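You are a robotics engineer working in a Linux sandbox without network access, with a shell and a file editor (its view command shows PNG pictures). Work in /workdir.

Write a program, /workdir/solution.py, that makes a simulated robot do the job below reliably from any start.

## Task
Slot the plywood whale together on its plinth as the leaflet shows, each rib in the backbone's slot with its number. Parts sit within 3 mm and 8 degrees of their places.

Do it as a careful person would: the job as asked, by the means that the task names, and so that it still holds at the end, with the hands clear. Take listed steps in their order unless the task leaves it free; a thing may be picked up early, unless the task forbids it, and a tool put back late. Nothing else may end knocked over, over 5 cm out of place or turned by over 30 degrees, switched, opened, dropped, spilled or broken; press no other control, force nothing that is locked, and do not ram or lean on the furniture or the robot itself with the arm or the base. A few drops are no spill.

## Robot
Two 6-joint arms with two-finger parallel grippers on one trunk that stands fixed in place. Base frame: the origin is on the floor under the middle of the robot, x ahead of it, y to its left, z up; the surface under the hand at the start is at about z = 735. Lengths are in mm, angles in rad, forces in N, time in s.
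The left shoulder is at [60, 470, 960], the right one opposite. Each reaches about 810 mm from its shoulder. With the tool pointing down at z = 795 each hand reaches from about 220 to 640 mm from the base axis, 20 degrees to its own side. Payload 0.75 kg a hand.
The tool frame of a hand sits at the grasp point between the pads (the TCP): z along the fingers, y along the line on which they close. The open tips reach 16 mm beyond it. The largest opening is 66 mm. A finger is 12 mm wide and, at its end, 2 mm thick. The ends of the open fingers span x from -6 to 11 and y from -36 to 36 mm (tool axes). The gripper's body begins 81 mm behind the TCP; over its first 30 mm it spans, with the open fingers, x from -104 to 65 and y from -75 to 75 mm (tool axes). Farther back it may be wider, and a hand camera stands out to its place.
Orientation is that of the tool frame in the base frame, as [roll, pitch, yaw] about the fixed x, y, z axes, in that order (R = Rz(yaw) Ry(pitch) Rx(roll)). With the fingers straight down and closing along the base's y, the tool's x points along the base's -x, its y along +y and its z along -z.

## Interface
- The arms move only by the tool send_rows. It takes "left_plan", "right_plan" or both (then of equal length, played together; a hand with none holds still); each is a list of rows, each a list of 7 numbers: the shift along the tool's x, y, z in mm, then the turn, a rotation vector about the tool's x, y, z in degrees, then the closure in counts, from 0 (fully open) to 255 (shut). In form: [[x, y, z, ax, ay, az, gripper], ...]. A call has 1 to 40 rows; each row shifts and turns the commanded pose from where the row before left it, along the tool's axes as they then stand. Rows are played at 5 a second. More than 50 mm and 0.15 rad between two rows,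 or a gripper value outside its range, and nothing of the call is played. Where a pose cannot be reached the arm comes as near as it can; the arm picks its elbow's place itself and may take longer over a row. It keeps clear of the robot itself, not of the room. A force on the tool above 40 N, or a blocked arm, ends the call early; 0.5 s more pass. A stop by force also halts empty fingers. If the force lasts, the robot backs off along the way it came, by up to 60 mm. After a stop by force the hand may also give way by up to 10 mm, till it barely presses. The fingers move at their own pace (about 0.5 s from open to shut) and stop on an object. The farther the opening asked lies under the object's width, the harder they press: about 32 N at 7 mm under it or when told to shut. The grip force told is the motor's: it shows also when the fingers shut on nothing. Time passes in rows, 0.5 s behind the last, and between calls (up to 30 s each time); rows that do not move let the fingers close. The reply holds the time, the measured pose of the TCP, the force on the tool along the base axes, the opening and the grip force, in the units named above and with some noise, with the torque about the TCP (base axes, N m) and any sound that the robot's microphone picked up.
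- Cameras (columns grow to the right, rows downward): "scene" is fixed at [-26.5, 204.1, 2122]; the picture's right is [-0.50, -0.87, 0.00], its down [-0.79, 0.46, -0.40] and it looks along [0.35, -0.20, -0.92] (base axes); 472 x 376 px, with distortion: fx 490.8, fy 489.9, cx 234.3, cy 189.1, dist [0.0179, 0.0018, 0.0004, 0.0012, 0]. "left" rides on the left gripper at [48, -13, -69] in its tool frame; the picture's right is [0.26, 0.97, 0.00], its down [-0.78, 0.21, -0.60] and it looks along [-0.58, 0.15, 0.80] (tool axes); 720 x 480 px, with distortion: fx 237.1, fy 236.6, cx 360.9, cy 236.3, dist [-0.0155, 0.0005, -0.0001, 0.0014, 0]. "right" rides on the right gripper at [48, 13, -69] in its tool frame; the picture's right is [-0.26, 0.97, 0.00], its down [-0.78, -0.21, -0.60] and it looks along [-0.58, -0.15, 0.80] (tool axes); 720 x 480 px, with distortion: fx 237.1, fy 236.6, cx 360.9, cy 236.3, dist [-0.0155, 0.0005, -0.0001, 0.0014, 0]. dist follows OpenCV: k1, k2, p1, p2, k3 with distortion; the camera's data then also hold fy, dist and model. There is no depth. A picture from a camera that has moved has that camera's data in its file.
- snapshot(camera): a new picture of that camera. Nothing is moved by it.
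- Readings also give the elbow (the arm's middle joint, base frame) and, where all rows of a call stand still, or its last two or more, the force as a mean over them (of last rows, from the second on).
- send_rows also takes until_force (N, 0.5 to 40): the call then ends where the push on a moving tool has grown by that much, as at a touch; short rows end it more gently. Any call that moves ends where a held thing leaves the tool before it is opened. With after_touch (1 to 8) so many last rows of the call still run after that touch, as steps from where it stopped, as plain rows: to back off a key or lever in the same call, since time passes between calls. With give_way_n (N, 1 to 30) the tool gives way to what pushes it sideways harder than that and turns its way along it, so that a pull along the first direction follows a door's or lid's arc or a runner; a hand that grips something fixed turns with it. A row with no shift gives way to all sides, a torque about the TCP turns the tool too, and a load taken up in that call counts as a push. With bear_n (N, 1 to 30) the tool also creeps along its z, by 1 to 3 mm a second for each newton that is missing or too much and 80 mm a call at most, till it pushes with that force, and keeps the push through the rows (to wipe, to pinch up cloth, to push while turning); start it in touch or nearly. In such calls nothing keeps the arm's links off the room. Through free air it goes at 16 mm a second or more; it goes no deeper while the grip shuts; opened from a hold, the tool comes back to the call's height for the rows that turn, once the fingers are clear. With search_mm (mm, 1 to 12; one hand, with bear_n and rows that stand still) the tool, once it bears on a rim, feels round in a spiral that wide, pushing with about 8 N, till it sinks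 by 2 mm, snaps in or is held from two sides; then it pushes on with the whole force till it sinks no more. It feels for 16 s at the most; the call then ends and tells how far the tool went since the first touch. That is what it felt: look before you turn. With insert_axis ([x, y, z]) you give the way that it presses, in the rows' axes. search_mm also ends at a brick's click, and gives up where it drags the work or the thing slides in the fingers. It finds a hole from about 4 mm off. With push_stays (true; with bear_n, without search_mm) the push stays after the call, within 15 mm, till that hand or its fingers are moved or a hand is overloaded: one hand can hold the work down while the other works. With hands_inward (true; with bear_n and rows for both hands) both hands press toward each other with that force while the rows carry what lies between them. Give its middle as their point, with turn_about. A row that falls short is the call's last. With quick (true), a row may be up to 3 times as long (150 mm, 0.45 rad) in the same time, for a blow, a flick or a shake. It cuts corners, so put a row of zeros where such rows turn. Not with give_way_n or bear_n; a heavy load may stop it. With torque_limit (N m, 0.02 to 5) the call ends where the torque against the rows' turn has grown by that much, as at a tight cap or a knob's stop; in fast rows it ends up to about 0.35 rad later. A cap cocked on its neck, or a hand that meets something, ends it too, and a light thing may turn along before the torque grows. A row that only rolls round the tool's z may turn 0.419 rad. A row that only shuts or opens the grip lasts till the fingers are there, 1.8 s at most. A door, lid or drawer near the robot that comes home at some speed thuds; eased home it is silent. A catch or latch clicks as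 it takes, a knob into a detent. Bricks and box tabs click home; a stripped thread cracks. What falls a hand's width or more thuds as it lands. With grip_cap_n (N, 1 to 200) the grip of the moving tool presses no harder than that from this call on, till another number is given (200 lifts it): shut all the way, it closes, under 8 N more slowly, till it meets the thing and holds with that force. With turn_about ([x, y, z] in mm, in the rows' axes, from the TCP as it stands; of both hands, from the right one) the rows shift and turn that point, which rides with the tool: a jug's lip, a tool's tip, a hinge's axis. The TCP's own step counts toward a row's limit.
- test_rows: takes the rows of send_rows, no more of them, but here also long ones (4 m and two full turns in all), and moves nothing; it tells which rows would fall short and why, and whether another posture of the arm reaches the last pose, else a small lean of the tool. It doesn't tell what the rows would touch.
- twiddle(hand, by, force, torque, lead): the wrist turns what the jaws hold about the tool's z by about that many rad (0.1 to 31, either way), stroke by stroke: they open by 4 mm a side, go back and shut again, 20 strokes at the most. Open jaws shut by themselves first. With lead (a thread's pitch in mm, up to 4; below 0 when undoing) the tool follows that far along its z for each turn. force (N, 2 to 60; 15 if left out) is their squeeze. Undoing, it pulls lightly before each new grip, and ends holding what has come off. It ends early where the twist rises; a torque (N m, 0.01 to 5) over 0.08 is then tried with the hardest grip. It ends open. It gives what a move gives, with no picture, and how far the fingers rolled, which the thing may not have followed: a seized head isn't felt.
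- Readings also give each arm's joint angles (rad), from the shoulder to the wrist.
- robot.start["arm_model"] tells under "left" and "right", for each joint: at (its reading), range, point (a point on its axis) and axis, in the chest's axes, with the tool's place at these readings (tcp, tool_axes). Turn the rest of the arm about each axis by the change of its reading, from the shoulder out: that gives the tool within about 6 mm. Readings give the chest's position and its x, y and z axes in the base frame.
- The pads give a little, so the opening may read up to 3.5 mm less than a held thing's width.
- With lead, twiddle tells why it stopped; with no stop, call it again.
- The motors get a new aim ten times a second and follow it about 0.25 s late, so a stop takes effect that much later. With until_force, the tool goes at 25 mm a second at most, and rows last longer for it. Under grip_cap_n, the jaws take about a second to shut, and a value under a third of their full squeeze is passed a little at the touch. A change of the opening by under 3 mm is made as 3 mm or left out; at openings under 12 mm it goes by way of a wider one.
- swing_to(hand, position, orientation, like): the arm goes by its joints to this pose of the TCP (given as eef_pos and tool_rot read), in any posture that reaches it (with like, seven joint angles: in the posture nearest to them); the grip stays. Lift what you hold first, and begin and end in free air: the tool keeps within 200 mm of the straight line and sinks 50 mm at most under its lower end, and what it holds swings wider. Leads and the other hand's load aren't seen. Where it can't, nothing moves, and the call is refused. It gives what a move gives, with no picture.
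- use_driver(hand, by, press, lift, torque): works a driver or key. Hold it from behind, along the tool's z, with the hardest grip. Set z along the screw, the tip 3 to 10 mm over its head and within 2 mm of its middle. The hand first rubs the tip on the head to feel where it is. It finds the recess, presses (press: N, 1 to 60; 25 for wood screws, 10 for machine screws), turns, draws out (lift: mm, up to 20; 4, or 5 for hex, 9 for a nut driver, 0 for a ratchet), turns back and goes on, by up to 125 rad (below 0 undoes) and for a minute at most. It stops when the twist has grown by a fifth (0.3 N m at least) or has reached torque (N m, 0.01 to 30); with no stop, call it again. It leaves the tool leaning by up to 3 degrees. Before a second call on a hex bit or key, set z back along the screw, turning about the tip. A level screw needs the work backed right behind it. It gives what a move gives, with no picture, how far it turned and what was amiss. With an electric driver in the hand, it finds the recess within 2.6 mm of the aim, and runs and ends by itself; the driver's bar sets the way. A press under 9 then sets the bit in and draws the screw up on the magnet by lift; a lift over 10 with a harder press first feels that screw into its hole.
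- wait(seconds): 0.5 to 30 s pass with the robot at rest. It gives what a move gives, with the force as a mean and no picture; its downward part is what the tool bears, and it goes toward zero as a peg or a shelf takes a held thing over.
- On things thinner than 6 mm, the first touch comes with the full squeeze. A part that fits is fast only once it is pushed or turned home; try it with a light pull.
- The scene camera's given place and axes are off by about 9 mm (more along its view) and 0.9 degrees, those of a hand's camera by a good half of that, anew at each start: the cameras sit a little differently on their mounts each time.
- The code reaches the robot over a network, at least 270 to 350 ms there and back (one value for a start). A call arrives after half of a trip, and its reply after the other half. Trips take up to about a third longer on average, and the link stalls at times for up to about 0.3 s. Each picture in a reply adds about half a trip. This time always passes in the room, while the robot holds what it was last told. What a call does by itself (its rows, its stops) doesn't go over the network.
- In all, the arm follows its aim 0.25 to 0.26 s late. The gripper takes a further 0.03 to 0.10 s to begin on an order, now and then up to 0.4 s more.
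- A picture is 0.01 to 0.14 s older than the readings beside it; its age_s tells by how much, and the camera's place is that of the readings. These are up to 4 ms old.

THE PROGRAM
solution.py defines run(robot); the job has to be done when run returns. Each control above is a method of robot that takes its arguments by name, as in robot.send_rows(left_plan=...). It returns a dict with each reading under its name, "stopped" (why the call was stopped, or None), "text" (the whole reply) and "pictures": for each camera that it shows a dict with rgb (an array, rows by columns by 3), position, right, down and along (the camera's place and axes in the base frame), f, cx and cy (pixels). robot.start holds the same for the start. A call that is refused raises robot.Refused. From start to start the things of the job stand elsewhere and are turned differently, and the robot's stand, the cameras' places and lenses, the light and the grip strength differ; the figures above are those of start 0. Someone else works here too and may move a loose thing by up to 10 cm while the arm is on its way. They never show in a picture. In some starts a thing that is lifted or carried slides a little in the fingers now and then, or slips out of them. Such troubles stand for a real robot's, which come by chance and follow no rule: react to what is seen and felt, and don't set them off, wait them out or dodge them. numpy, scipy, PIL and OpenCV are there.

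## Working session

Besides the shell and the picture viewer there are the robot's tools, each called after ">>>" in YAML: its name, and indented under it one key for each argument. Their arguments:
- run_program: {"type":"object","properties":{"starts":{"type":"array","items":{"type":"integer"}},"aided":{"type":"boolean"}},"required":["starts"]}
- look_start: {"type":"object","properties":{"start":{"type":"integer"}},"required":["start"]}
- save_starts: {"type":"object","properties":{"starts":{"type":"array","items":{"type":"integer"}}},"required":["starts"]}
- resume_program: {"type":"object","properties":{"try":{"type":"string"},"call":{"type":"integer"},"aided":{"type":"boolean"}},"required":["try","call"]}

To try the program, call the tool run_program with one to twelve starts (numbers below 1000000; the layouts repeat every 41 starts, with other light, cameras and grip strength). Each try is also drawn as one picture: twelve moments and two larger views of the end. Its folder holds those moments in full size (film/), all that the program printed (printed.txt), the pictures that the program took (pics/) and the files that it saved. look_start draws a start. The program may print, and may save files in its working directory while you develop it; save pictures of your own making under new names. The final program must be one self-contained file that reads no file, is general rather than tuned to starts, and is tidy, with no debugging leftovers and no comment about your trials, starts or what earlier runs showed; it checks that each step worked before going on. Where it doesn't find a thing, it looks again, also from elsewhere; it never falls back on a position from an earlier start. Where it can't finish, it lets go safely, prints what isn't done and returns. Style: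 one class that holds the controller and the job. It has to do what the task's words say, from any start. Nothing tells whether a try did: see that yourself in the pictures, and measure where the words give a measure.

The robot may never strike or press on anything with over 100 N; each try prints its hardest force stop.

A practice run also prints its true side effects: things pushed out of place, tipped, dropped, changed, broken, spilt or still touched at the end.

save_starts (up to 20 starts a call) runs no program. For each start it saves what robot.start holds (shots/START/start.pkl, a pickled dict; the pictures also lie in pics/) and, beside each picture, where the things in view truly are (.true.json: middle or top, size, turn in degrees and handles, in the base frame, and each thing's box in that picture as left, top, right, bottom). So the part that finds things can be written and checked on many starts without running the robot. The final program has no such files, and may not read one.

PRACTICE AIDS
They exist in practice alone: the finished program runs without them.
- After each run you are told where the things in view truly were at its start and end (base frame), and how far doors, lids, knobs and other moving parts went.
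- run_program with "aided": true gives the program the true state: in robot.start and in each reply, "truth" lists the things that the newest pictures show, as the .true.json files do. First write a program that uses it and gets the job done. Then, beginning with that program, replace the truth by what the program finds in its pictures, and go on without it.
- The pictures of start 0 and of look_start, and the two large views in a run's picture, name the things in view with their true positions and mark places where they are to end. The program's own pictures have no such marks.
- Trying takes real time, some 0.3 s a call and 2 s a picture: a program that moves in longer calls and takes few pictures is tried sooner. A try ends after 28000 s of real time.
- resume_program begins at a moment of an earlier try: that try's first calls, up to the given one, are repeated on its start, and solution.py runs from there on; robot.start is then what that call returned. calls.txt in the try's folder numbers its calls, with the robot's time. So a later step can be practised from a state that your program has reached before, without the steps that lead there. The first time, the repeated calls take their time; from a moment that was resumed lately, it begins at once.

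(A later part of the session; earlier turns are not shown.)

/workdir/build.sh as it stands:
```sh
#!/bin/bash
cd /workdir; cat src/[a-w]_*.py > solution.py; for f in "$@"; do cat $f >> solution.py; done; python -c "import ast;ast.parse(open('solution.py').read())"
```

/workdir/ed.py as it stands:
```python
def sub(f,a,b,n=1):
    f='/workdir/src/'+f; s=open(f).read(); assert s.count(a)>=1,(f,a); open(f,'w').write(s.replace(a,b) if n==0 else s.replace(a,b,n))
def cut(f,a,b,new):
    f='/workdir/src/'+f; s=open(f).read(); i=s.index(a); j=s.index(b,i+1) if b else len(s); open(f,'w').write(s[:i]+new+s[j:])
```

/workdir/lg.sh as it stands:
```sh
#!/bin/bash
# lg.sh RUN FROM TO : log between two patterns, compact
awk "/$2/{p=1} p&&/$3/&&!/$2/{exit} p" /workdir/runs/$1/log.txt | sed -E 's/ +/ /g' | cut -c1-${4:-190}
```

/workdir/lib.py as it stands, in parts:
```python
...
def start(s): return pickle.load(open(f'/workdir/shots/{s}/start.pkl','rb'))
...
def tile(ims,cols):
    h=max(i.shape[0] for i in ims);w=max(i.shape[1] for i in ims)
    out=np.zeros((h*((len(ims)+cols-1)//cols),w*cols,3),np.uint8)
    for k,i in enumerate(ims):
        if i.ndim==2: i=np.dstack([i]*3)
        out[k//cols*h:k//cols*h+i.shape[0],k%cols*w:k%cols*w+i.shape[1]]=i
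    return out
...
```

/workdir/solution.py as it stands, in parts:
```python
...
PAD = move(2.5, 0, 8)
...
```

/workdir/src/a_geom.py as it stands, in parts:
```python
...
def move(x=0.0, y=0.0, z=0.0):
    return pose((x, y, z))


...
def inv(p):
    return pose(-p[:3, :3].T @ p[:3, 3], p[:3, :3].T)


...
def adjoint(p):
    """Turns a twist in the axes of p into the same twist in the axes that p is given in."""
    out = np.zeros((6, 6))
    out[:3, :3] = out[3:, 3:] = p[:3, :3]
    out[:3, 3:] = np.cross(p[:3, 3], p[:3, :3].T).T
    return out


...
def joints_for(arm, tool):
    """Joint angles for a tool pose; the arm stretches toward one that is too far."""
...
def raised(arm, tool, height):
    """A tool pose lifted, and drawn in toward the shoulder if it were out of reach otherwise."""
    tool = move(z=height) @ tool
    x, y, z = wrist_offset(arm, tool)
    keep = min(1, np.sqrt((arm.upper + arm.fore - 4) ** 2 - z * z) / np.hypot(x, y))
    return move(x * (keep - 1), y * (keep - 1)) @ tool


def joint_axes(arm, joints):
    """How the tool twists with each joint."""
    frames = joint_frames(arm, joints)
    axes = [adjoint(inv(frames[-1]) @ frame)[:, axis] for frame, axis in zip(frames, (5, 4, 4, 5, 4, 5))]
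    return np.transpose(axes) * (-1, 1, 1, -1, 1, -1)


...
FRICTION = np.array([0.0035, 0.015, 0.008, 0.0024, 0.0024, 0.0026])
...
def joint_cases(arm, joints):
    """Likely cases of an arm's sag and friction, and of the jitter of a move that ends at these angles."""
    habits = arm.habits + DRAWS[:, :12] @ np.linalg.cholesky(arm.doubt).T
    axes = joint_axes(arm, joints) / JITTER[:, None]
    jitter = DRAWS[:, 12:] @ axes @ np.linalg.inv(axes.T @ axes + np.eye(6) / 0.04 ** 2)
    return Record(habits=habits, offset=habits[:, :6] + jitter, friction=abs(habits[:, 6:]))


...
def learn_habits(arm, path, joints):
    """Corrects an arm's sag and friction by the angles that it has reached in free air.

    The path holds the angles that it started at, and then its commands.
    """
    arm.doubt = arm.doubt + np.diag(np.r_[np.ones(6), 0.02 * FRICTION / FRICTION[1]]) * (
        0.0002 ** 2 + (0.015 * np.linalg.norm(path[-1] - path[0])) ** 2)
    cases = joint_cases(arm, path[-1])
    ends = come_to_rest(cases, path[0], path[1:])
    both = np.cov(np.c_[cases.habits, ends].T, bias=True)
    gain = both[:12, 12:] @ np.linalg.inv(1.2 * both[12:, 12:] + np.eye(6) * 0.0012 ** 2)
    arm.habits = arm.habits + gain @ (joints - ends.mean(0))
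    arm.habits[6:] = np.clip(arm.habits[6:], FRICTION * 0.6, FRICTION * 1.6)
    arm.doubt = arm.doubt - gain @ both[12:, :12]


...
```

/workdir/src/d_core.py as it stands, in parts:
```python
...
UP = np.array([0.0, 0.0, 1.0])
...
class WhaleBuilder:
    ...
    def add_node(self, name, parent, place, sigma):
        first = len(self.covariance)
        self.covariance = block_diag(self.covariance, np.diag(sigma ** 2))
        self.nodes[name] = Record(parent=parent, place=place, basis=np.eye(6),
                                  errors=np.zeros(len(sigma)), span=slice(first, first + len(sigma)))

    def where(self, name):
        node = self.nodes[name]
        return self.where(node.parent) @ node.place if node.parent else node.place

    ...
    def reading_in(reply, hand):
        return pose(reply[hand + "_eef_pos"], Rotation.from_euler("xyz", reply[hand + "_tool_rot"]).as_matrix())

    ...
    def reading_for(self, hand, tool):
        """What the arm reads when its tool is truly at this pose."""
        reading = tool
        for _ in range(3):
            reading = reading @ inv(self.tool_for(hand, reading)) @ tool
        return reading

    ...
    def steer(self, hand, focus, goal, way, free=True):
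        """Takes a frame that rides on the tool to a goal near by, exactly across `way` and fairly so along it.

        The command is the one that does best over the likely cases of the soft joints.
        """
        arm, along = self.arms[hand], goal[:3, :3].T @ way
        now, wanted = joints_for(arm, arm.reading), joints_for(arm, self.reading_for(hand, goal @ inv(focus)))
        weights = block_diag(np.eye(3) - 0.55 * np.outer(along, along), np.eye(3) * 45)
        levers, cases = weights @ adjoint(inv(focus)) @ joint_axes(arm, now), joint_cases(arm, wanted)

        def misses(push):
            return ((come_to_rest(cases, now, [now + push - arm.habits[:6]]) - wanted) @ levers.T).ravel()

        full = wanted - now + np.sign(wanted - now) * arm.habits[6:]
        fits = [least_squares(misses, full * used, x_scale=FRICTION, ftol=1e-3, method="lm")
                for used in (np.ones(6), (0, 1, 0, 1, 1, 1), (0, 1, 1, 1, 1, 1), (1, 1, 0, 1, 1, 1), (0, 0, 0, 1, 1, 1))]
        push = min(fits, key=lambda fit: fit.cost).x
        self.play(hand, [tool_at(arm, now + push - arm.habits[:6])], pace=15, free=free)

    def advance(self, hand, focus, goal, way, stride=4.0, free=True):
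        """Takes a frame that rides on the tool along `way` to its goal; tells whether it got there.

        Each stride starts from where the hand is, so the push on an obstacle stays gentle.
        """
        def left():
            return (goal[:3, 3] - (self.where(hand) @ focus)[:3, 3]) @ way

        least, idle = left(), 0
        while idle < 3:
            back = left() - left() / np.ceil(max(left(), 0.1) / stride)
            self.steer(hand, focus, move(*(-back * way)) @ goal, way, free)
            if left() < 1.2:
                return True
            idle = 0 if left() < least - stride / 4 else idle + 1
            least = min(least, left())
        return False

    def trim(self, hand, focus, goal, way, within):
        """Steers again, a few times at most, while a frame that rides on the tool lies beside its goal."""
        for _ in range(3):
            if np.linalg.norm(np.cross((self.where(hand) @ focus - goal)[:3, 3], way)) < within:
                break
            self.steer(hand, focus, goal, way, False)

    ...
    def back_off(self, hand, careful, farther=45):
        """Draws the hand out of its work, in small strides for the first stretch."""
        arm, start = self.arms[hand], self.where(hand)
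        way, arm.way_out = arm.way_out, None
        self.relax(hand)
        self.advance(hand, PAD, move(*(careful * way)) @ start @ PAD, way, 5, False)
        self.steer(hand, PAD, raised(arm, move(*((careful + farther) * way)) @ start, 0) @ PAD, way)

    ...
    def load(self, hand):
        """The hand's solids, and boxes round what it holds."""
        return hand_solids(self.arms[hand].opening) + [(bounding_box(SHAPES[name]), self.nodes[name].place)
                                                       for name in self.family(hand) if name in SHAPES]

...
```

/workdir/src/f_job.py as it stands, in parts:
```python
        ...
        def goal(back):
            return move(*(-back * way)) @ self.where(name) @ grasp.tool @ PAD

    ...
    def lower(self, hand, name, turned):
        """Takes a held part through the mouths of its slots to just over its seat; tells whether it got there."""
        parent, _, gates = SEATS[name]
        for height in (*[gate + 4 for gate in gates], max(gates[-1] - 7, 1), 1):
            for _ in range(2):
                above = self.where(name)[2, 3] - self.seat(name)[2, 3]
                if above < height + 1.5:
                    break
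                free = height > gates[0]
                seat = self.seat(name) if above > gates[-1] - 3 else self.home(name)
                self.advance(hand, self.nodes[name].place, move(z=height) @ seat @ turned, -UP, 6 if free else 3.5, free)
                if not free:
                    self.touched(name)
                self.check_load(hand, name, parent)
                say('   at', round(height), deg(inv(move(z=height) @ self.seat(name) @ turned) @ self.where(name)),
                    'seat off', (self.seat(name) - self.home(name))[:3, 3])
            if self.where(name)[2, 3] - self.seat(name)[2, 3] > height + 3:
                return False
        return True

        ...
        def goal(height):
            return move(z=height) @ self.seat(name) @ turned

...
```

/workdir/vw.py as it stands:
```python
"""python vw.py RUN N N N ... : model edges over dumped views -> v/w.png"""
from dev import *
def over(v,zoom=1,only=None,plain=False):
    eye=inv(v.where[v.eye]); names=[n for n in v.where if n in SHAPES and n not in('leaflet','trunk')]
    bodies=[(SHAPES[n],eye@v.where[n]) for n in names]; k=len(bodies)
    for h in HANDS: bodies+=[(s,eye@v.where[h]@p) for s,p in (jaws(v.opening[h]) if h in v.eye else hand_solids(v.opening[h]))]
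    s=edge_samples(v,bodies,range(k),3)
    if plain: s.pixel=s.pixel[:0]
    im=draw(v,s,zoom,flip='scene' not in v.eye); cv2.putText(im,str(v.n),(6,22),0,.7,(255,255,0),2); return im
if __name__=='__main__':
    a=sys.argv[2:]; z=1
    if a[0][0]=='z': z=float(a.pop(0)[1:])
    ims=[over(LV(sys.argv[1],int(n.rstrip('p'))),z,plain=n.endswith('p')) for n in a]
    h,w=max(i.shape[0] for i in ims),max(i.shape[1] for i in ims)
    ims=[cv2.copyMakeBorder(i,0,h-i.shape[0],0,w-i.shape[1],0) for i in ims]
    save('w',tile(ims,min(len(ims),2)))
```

```bash
cd /workdir && cat > /tmp/e4.py <<'EOF'
from ed import *
cut('a_geom.py','    arm.doubt = arm.doubt + np.diag(np.r_[np.ones(6)','    cases = joint_cases(arm, path[-1])','''    far = np.linalg.norm(path[-1] - path[0])
    kept = np.r_[np.ones(6), np.full(6, np.exp(-0.3 * far - 0.01))]
    arm.habits = arm.habits * kept + (1 - kept) * np.tile(FRICTION, 2)
    drift = np.r_[np.full(6, 0.0002 ** 2 + (0.015 * far) ** 2), (1 - kept[6:] ** 2) * (FRICTION / 7) ** 2]
    arm.doubt = arm.doubt * np.outer(kept, kept) + np.diag(drift)
''')
sub('a_geom.py','''    arm.habits[6:] = np.clip(arm.habits[6:], FRICTION * 0.6, FRICTION * 1.6)
''','')
sub('d_core.py','''        now, wanted = joints_for(arm, arm.reading), joints_for(arm, self.reading_for(hand, goal @ inv(focus)))
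        weights = block_diag(np.eye(3) - 0.55 * np.outer(along, along), np.eye(3) * 45)
        levers, cases = weights @ adjoint(inv(focus)) @ joint_axes(arm, now), joint_cases(arm, wanted)
''','''        now = joints_for(arm, arm.reading)
        wanted = joints_for(arm, raised(arm, self.reading_for(hand, goal @ inv(focus)), 0))
        weights = block_diag(np.eye(3) - 0.45 * np.outer(along, along), np.eye(3) * 70)
        levers, cases = weights @ adjoint(inv(focus)) @ joint_axes(arm, wanted), joint_cases(arm, wanted)
''')
cut('d_core.py','    def advance(self','    def trim(self','''    def advance(self, hand, focus, goal, way, stride=4.0, free=True):
        """Takes a frame that rides on the tool along `way` to its goal, stride by stride; tells whether it got there.

        The aim never runs far ahead of the hand, so the push on an obstacle stays gentle.
        """
        def left():
            return (goal[:3, 3] - (self.where(hand) @ focus)[:3, 3]) @ way

        aim = least = left()
        idle = 0
        while idle < 3:
            aim = aim - aim / np.ceil(aim / stride) if aim > 0.01 else min(aim, 0) - 1.5 * (least > 1.2)
            aim = max(aim, left() - stride - (5 if free else 2.5))
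            self.steer(hand, focus, move(*(-aim * way)) @ goal, way, free)
            if left() < 1.2:
                return True
            idle = 0 if left() < least - 0.7 else idle + 1
            least = min(least, left())
        return False

''')
sub('d_core.py','''move(*(careful * way)) @ start @ PAD, way, 5, False)''','''move(*(careful * way)) @ start @ PAD, way, 6, False)''')
sub('f_job.py','-UP, 6 if free else 3.5, free)','-UP, 6 if free else 3, free)')
EOF
python /tmp/e4.py; cat > fake.py <<'EOF'
"""Offline smoke test: soft joints without contacts; looks change nothing."""
import pickle,sys,os,numpy as np
from scipy.spatial.transform import Rotation as R
S=int(sys.argv[1]); D=f'/tmp/fk{S}'; os.makedirs(D,exist_ok=True); os.chdir(D); os.system(f'rm -f {D}/*')
st=pickle.load(open(f'/workdir/shots/{S}/start.pkl','rb')); W=pickle.load(open('/workdir/worlds.pkl','rb'))[S]
g={}; exec(compile(open('/workdir/solution.py').read(),'/workdir/solution.py','exec'),g); B=[]; rng=np.random.default_rng(0)
FR=g['FRICTION']*rng.uniform(.8,1.2,6)
class Robot:
    Refused=Exception; start=st
    def __init__(s): s.r=dict(st); s.r.update(stopped=None,text=''); s.n=0; s.cmd={h:g['WhaleBuilder'].reading_in(st,h) for h in('left','right')}; s.q={}
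    def send_rows(s,left_plan=None,right_plan=None,**k):
        s.n+=1
        for h,pl in(('left',left_plan),('right',right_plan)):
            if not pl: continue
            arm=B[0].arms[h]; q=s.q.get(h,g['joints_for'](arm,s.cmd[h])); noise=g['twist'](rng.normal(size=6)*g['JITTER']*np.any(np.array(pl)[:,:6]))
            for row in pl:
                assert np.linalg.norm(row[:3])<=50 and np.linalg.norm(row[3:6])<=8.59 and len(pl)<=40
                s.cmd[h]=s.cmd[h]@g['twist'](np.r_[row[:3],np.radians(row[3:6])]); c=g['joints_for'](arm,s.cmd[h]@noise)
                aim=c+np.array([-.003,.012+.01*np.sin(c[1]),.005*np.cos(c[1]+c[2]),-.012+.01*np.sin(c[3]),.01*np.cos(c[4]),.003])
                q=np.clip(q,aim-FR,aim+FR)
                gr=arm.grasp; s.r[h+'_opening']=max(float(np.interp(-row[6],[-255,-225,-180,-120,-60,0],[0,8,18.9,34.9,49.9,65.9])),gr.width-1 if gr else 0)
            q=s.q[h]=q+g['CREEP']*(aim-q); T=g['tool_at'](arm,q); s.r[h+'_eef_pos']=T[:3,3]; s.r[h+'_tool_rot']=R.from_matrix(T[:3,:3]).as_euler('xyz')
        return dict(s.r)
    def snapshot(s,camera): return dict(pictures={camera:st['pictures'][camera]})
WB=g['WhaleBuilder']
def survey(self):
    B.append(self)
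    for n,p in W.items(): self.add_node(n,None,g['level'](W['rest']@g['move'](0,28) if n=='leaflet' else p,735),np.zeros(6))
    for part,(store,spot,_) in g['STORES'].items(): self.add_node(part,store,spot,np.zeros(6))
WB.survey=survey; looks=[0]; WB.survey_again=lambda s:None
def look(self,*a): looks[0]+=1
g['Dev'].look=look
r=Robot(); g['run'](r); print('calls',r.n,'looks',looks); os.system(f'python /workdir/ss.py {D}; grep "!!" {D}/log.txt')
EOF
cat > ss.py <<'EOF'
import numpy as np,sys
for s in sys.argv[1:]:
    A=np.array([[float(x) for x in l.split()[1:]] for l in open(f'{s}/steer.txt')]); d=A[(A[:,3]==-1)&(A[:,0]==0)]
    print(s[-12:],len(A),len(d),'lat rms',np.sqrt((d[:,4:6]**2).mean(0)).round(2),'z mean/sd',d[:,6].mean().round(2),d[:,6].std().round(2),'rot rms',np.sqrt((d[:,7:]**2).mean(0)).round(2),'max',abs(d[:,7:]).max(0))
EOF
export OMP_NUM_THREADS=1; ./build.sh src/x_log.py; (timeout 550 python fake.py 12 & timeout 550 python fake.py 2; wait)
```

```text
/tmp/fk2 975 423 lat rms [0.51 0.53] z mean/sd 0.2 0.91 rot rms [0.25 0.37 0.12] max [0.82 1.12 0.52]
calls 1163 looks [263]
/tmp/fk12 1073 418 lat rms [0.54 0.46] z mean/sd 0.4 1.03 rot rms [0.28 0.31 0.16] max [0.88 0.91 0.69]
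calls 1284 looks [286]
```

```bash
cd /workdir && ./lg.sh 025_start3 "grip miss.*XX|> draw_in" "> install" 150 | tail -22 | head -14; grep -n "===== fluke" runs/025_start2/log.txt; awk '/===== fluke/{p++} p>=2' runs/025_start2/log.txt | grep -v "^[lr] t\|> adv\|in hand" | sed -E 's/ +/ /g; s/(bluewave|tealwave|nameplate|hindleg|frontleg|rib[0-9]+):[0-9]+\/[0-9]+ //g' | cut -c1-150 | head -60
```

```text
r t 242.1 at [428.2 -55.9 776.3] lag [ 2 11 15 18 -5 -2] sag [ 2 26 16 19 -6 -2] F [-4.1, -4.3, 2.6] op 4.8 
r t 243.6 at [428.1 -56.3 776.4] lag [ 9 14 11 27 -14 3] sag [ 2 26 16 19 -6 -2] F [6.4, 5.4, 2.3] op 4.8 
r t 245.1 at [423.9 -57.3 776.8] lag [ 17 11 16 15 -14 8] sag [ 2 26 16 19 -6 -2] F [-2.9, -4.9, 1.2] op 4.8 
r t 246.6 at [422.5 -57.4 777.1] lag [ 21 13 8 21 -13 5] sag [ 2 26 16 19 -6 -2] F [1.3, -1.1, 1.9] op 4.8 
r t 248.0 at [418. -57.4 777.7] lag [22 13 5 24 -5 -5] sag [ 2 26 16 19 -6 -2] F [-3.8, -7.5, 2.5] op 4.8 
r t 249.4 at [417.8 -57.4 777.6] lag [ 31 9 9 20 -18 4] sag [ 2 26 16 19 -6 -2] F [6.1, 2.5, 3.6] op 4.8 
r t 250.9 at [416.2 -57.1 778.3] lag [ 34 9 7 26 -21 2] sag [ 2 26 16 19 -6 -2] F [11.4, 5.6, 3.9] op 4.8 
 > let_go right name plate
r t 252.7 at [415.7 -57.2 778.9] lag [ 3 25 15 16 -2 -2] sag [ 2 26 16 19 -6 -2] F [-3.9, -4.2, -0.9] op 4.8 
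r t 254.4 at [416.4 -56.5 778.8] lag [ 3 26 13 16 -6 -1] sag [ 2 26 16 19 -6 -2] F [4.0, 2.9, -0.7] op 24.8 
 > back_off right 26
r t 255.8 at [416.4 -56.4 779.2] lag [ 2 26 14 19 -5 -2] sag [ 2 26 16 19 -6 -2] F [-4.1, -3.9, -1.1] op 24.8 
 > advance right 5
r t 257.2 at [416.1 -56.7 779.6] lag [ 3 30 16 19 -7 -1] sag [ 2 26 16 19 -6 -2] F [0.7, 0.3, -2.8] op 24.8 
2804:===== fluke [('right', array([  0. ,  -2.5,  -1.6, -90. ,  -0. ,  -0. ]), np.float64(35.4))]
2865:===== fluke [('right', array([   0.  ,   -4.33,   -0.6 , -103.  ,   -0.  ,   -0.  ]), np.float64(35.84240661946052))]
3139:===== fluke [('right', array([  -0.12,   -2.47,   -0.65, -111.62,   -0.02,    0.22]), np.float64(35.84240661946052))]
===== fluke [('right', array([ 0. , -4.33, -0.6 , -103. , -0. , -0. ]), np.float64(35.84240661946052))]
 > pick right fluke
 > travel right 46.84240661946052
 > grip right fluke
 reg 337 right camera fluke:107/107 moved [ 0.21 -0.04 1.12 0.04 -0.01 0.05]
 reg 338 right camera fluke:160/160 moved [-0.28 0.31 -0.13 0.08 0.08 0.02]
 reg 339 right camera fluke:186/186 moved [ 0.04 -0.02 0.21 -0.02 0.01 0.04]
 reg 340 right camera fluke:198/198 moved [-0.07 0.1 -0.22 0.11 0.01 -0.01]
 grip miss [-0.02 -1.35 0.44 -2.06 -0.38 0.32]
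 > back_off right 8 50
 reg 341 right camera fluke:198/207 moved [ 0. 0. -0. -0. -0. 0.]
 > set_in right fluke
 > steady fluke
 steadying True
 > travel left 0
 reg 342 left camera backbone:214/228 plinth:75/77 moved [-0.23 -0.36 -0.33 0.03 0.12 -0.09]
 reg 343 left camera backbone:171/201 plinth:78/81 moved [ 0.17 0.03 0.19 0.05 -0. 0.1 ]
 steady miss [-0.28 1.02 -0.48 -0.21 3.28 -0.37]
 > travel right
 reg 344 right camera backbone:26/46 plinth:87/87 fluke:210/214 moved [-0.26 0.65 3.01 -0.09 0.42 -0.01]
 reg 344 right camera backbone:28/47 plinth:86/86 fluke:210/214 moved [-0.07 0.54 3.18 -0.23 0.36 0.01]
 reg 344 right camera backbone:26/46 plinth:86/86 fluke:210/214 moved [ 0.15 0.48 3.35 -0.3 0.31 -0. ]
 reg 345 right camera backbone:38/61 plinth:58/59 fluke:209/214 moved [ 0.19 0.39 0.72 0.07 -0.04 -0.05]
 reg 346 right camera backbone:51/76 plinth:55/59 fluke:209/214 moved [ 0.17 0.16 0.08 -0.04 0. -0.05]
 at 18 [ 0.88 1.16 -0.45 1.58 0.04 -0.18] seat off [-0.21 0.05 0.95]
 reg 347 right camera backbone:54/86 plinth:49/55 fluke:194/199 moved [ 0.1 -0.52 -0.24 -0.01 -0.07 0.03]
 at 7 [-0.05 -0.76 -0.5 1.72 -0.58 -0.42] seat off [-0.33 0.07 1. ]
 reg 348 right camera backbone:57/99 plinth:49/50 fluke:192/197 moved [-0.56 0.25 0.23 -0.32 0.53 0.08]
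 reg 348 right camera backbone:68/104 plinth:49/50 fluke:198/203 moved [-0.49 0.06 0.24 -0.7 0.49 0.1 ]
 reg 348 right camera backbone:59/100 plinth:49/50 fluke:196/201 moved [-0.71 0.24 0.23 -0.35 0.6 0.1 ]
 at 1 [ 0.03 -6.31 -0.53 1.68 -0.07 0.49] seat off [ 0.15 -0.18 -0.55]
 reg 349 right camera backbone:59/89 plinth:49/52 fluke:184/189 moved [ 0.16 0.04 -0.04 -0.39 0.14 -0.06]
 at 1 [-0.01 -5.6 -0.86 1.84 -0.02 0.7 ] seat off [ 0.24 -0.47 -1.07]
 > back_off right 15.39128279303145 20
 reg 350 right camera backbone:38/56 plinth:64/67 fluke:209/213 moved [-0.15 -0.03 -0.3 0.27 -0.73 0.17]
 reg 351 right camera backbone:39/65 plinth:59/61 fluke:208/213 moved [-0.07 0.24 0.41 0.17 0.04 0.05]
 reg 352 right camera backbone:47/72 plinth:53/57 fluke:210/214 moved [-0.04 -0.03 0.11 0.03 0. 0.01]
 at 18 [-0.43 -0.4 -0.83 1.06 0. -0.4 ] seat off [0.72 0.46 1.17]
 reg 353 right camera backbone:51/79 plinth:46/51 fluke:206/210 moved [ 0.07 -0.04 -0.11 -0.09 -0.07 0.02]
 at 7 [-0.32 -0.91 -0.36 0.94 0. 0.29] seat off [1. 0.46 1.3 ]
 reg 354 right camera backbone:56/90 plinth:49/50 fluke:193/197 moved [-0.71 -0.12 0.16 0.34 0.93 -0.28]
 at 1 [-0.22 -6.29 -0.15 1.75 -0.3 0.07] seat off [-0.27 0.21 -1.62]
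 reg 355 right camera backbone:62/91 plinth:45/48 fluke:190/195 moved [-0.08 -0.02 0.07 -0.16 0.26 0.04]
 at 1 [-0.22 -6.27 -0.13 2.04 -0.25 0.26] seat off [-0.17 0.04 -2.39]
 > back_off right 14.730139049407398 20
 reg 356 right camera backbone:37/58 plinth:71/74 fluke:208/213 moved [ 0.6 -0.16 -0.86 -0.07 -1.12 -0.01]
 reg 357 right camera backbone:43/62 plinth:68/73 fluke:207/213 moved [-0.08 0.14 0.45 0.07 -0.01 0.06]
 reg 358 right camera backbone:48/69 plinth:55/57 fluke:211/215 moved [ 0.13 0.05 0.05 -0.03 -0.03 -0.01]
 at 18 [-0.3 0.82 -0.57 0.72 -0.3 -0.37] seat off [-0.08 0.69 0.89]
 reg 359 right camera backbone:49/76 plinth:50/52 fluke:208/213 moved [ 0.03 -0.01 -0.08 -0.05 -0.08 0.03]
 at 7 [-0.01 -0.92 -0.58 0.48 0.04 -0.01] seat off [-0.11 0.7 1.08]
 reg 360 right camera backbone:53/91 plinth:51/54 fluke:195/199 moved [-0.19 0.13 0.13 -0.18 0.4 0.09]
 reg 360 right camera backbone:55/91 plinth:53/56 fluke:196/200 moved [-0.3 0.16 0.12 -0.09 0.45 0.11]
 reg 360 right camera backbone:52/90 plinth:53/56 fluke:197/201 moved [-0.28 0.1 0.12 -0.25 0.43 0.11]
 at 1 [ 0.07 -6.58 -0.2 0.8 0.23 0.47] seat off [ 0.41 0.4 -0.13]
 reg 361 right camera backbone:53/97 plinth:50/51 fluke:196/200 moved [-0.09 -0.19 0.35 -0.07 0.38 0.07]
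 reg 361 right camera backbone:56/97 plinth:49/50 fluke:200/204 moved [ 0.11 -0.45 0.38 -0.54 0.27 0.09]
 reg 361 right camera backbone:52/95 plinth:50/51 fluke:197/201 moved [-0.08 -0.25 0.38 -0.19 0.39 0.07]
 at 1 [ 0.08 -6.53 -0.11 1.22 0.28 0.59] seat off [ 0.68 0.17 -1.07]
 > back_off right 14.470185862631524 20
```

```bash
cd /workdir && export OMP_NUM_THREADS=1 && python vw.py 025_start2 345 347 348 348p
```

```text
(no output)
```

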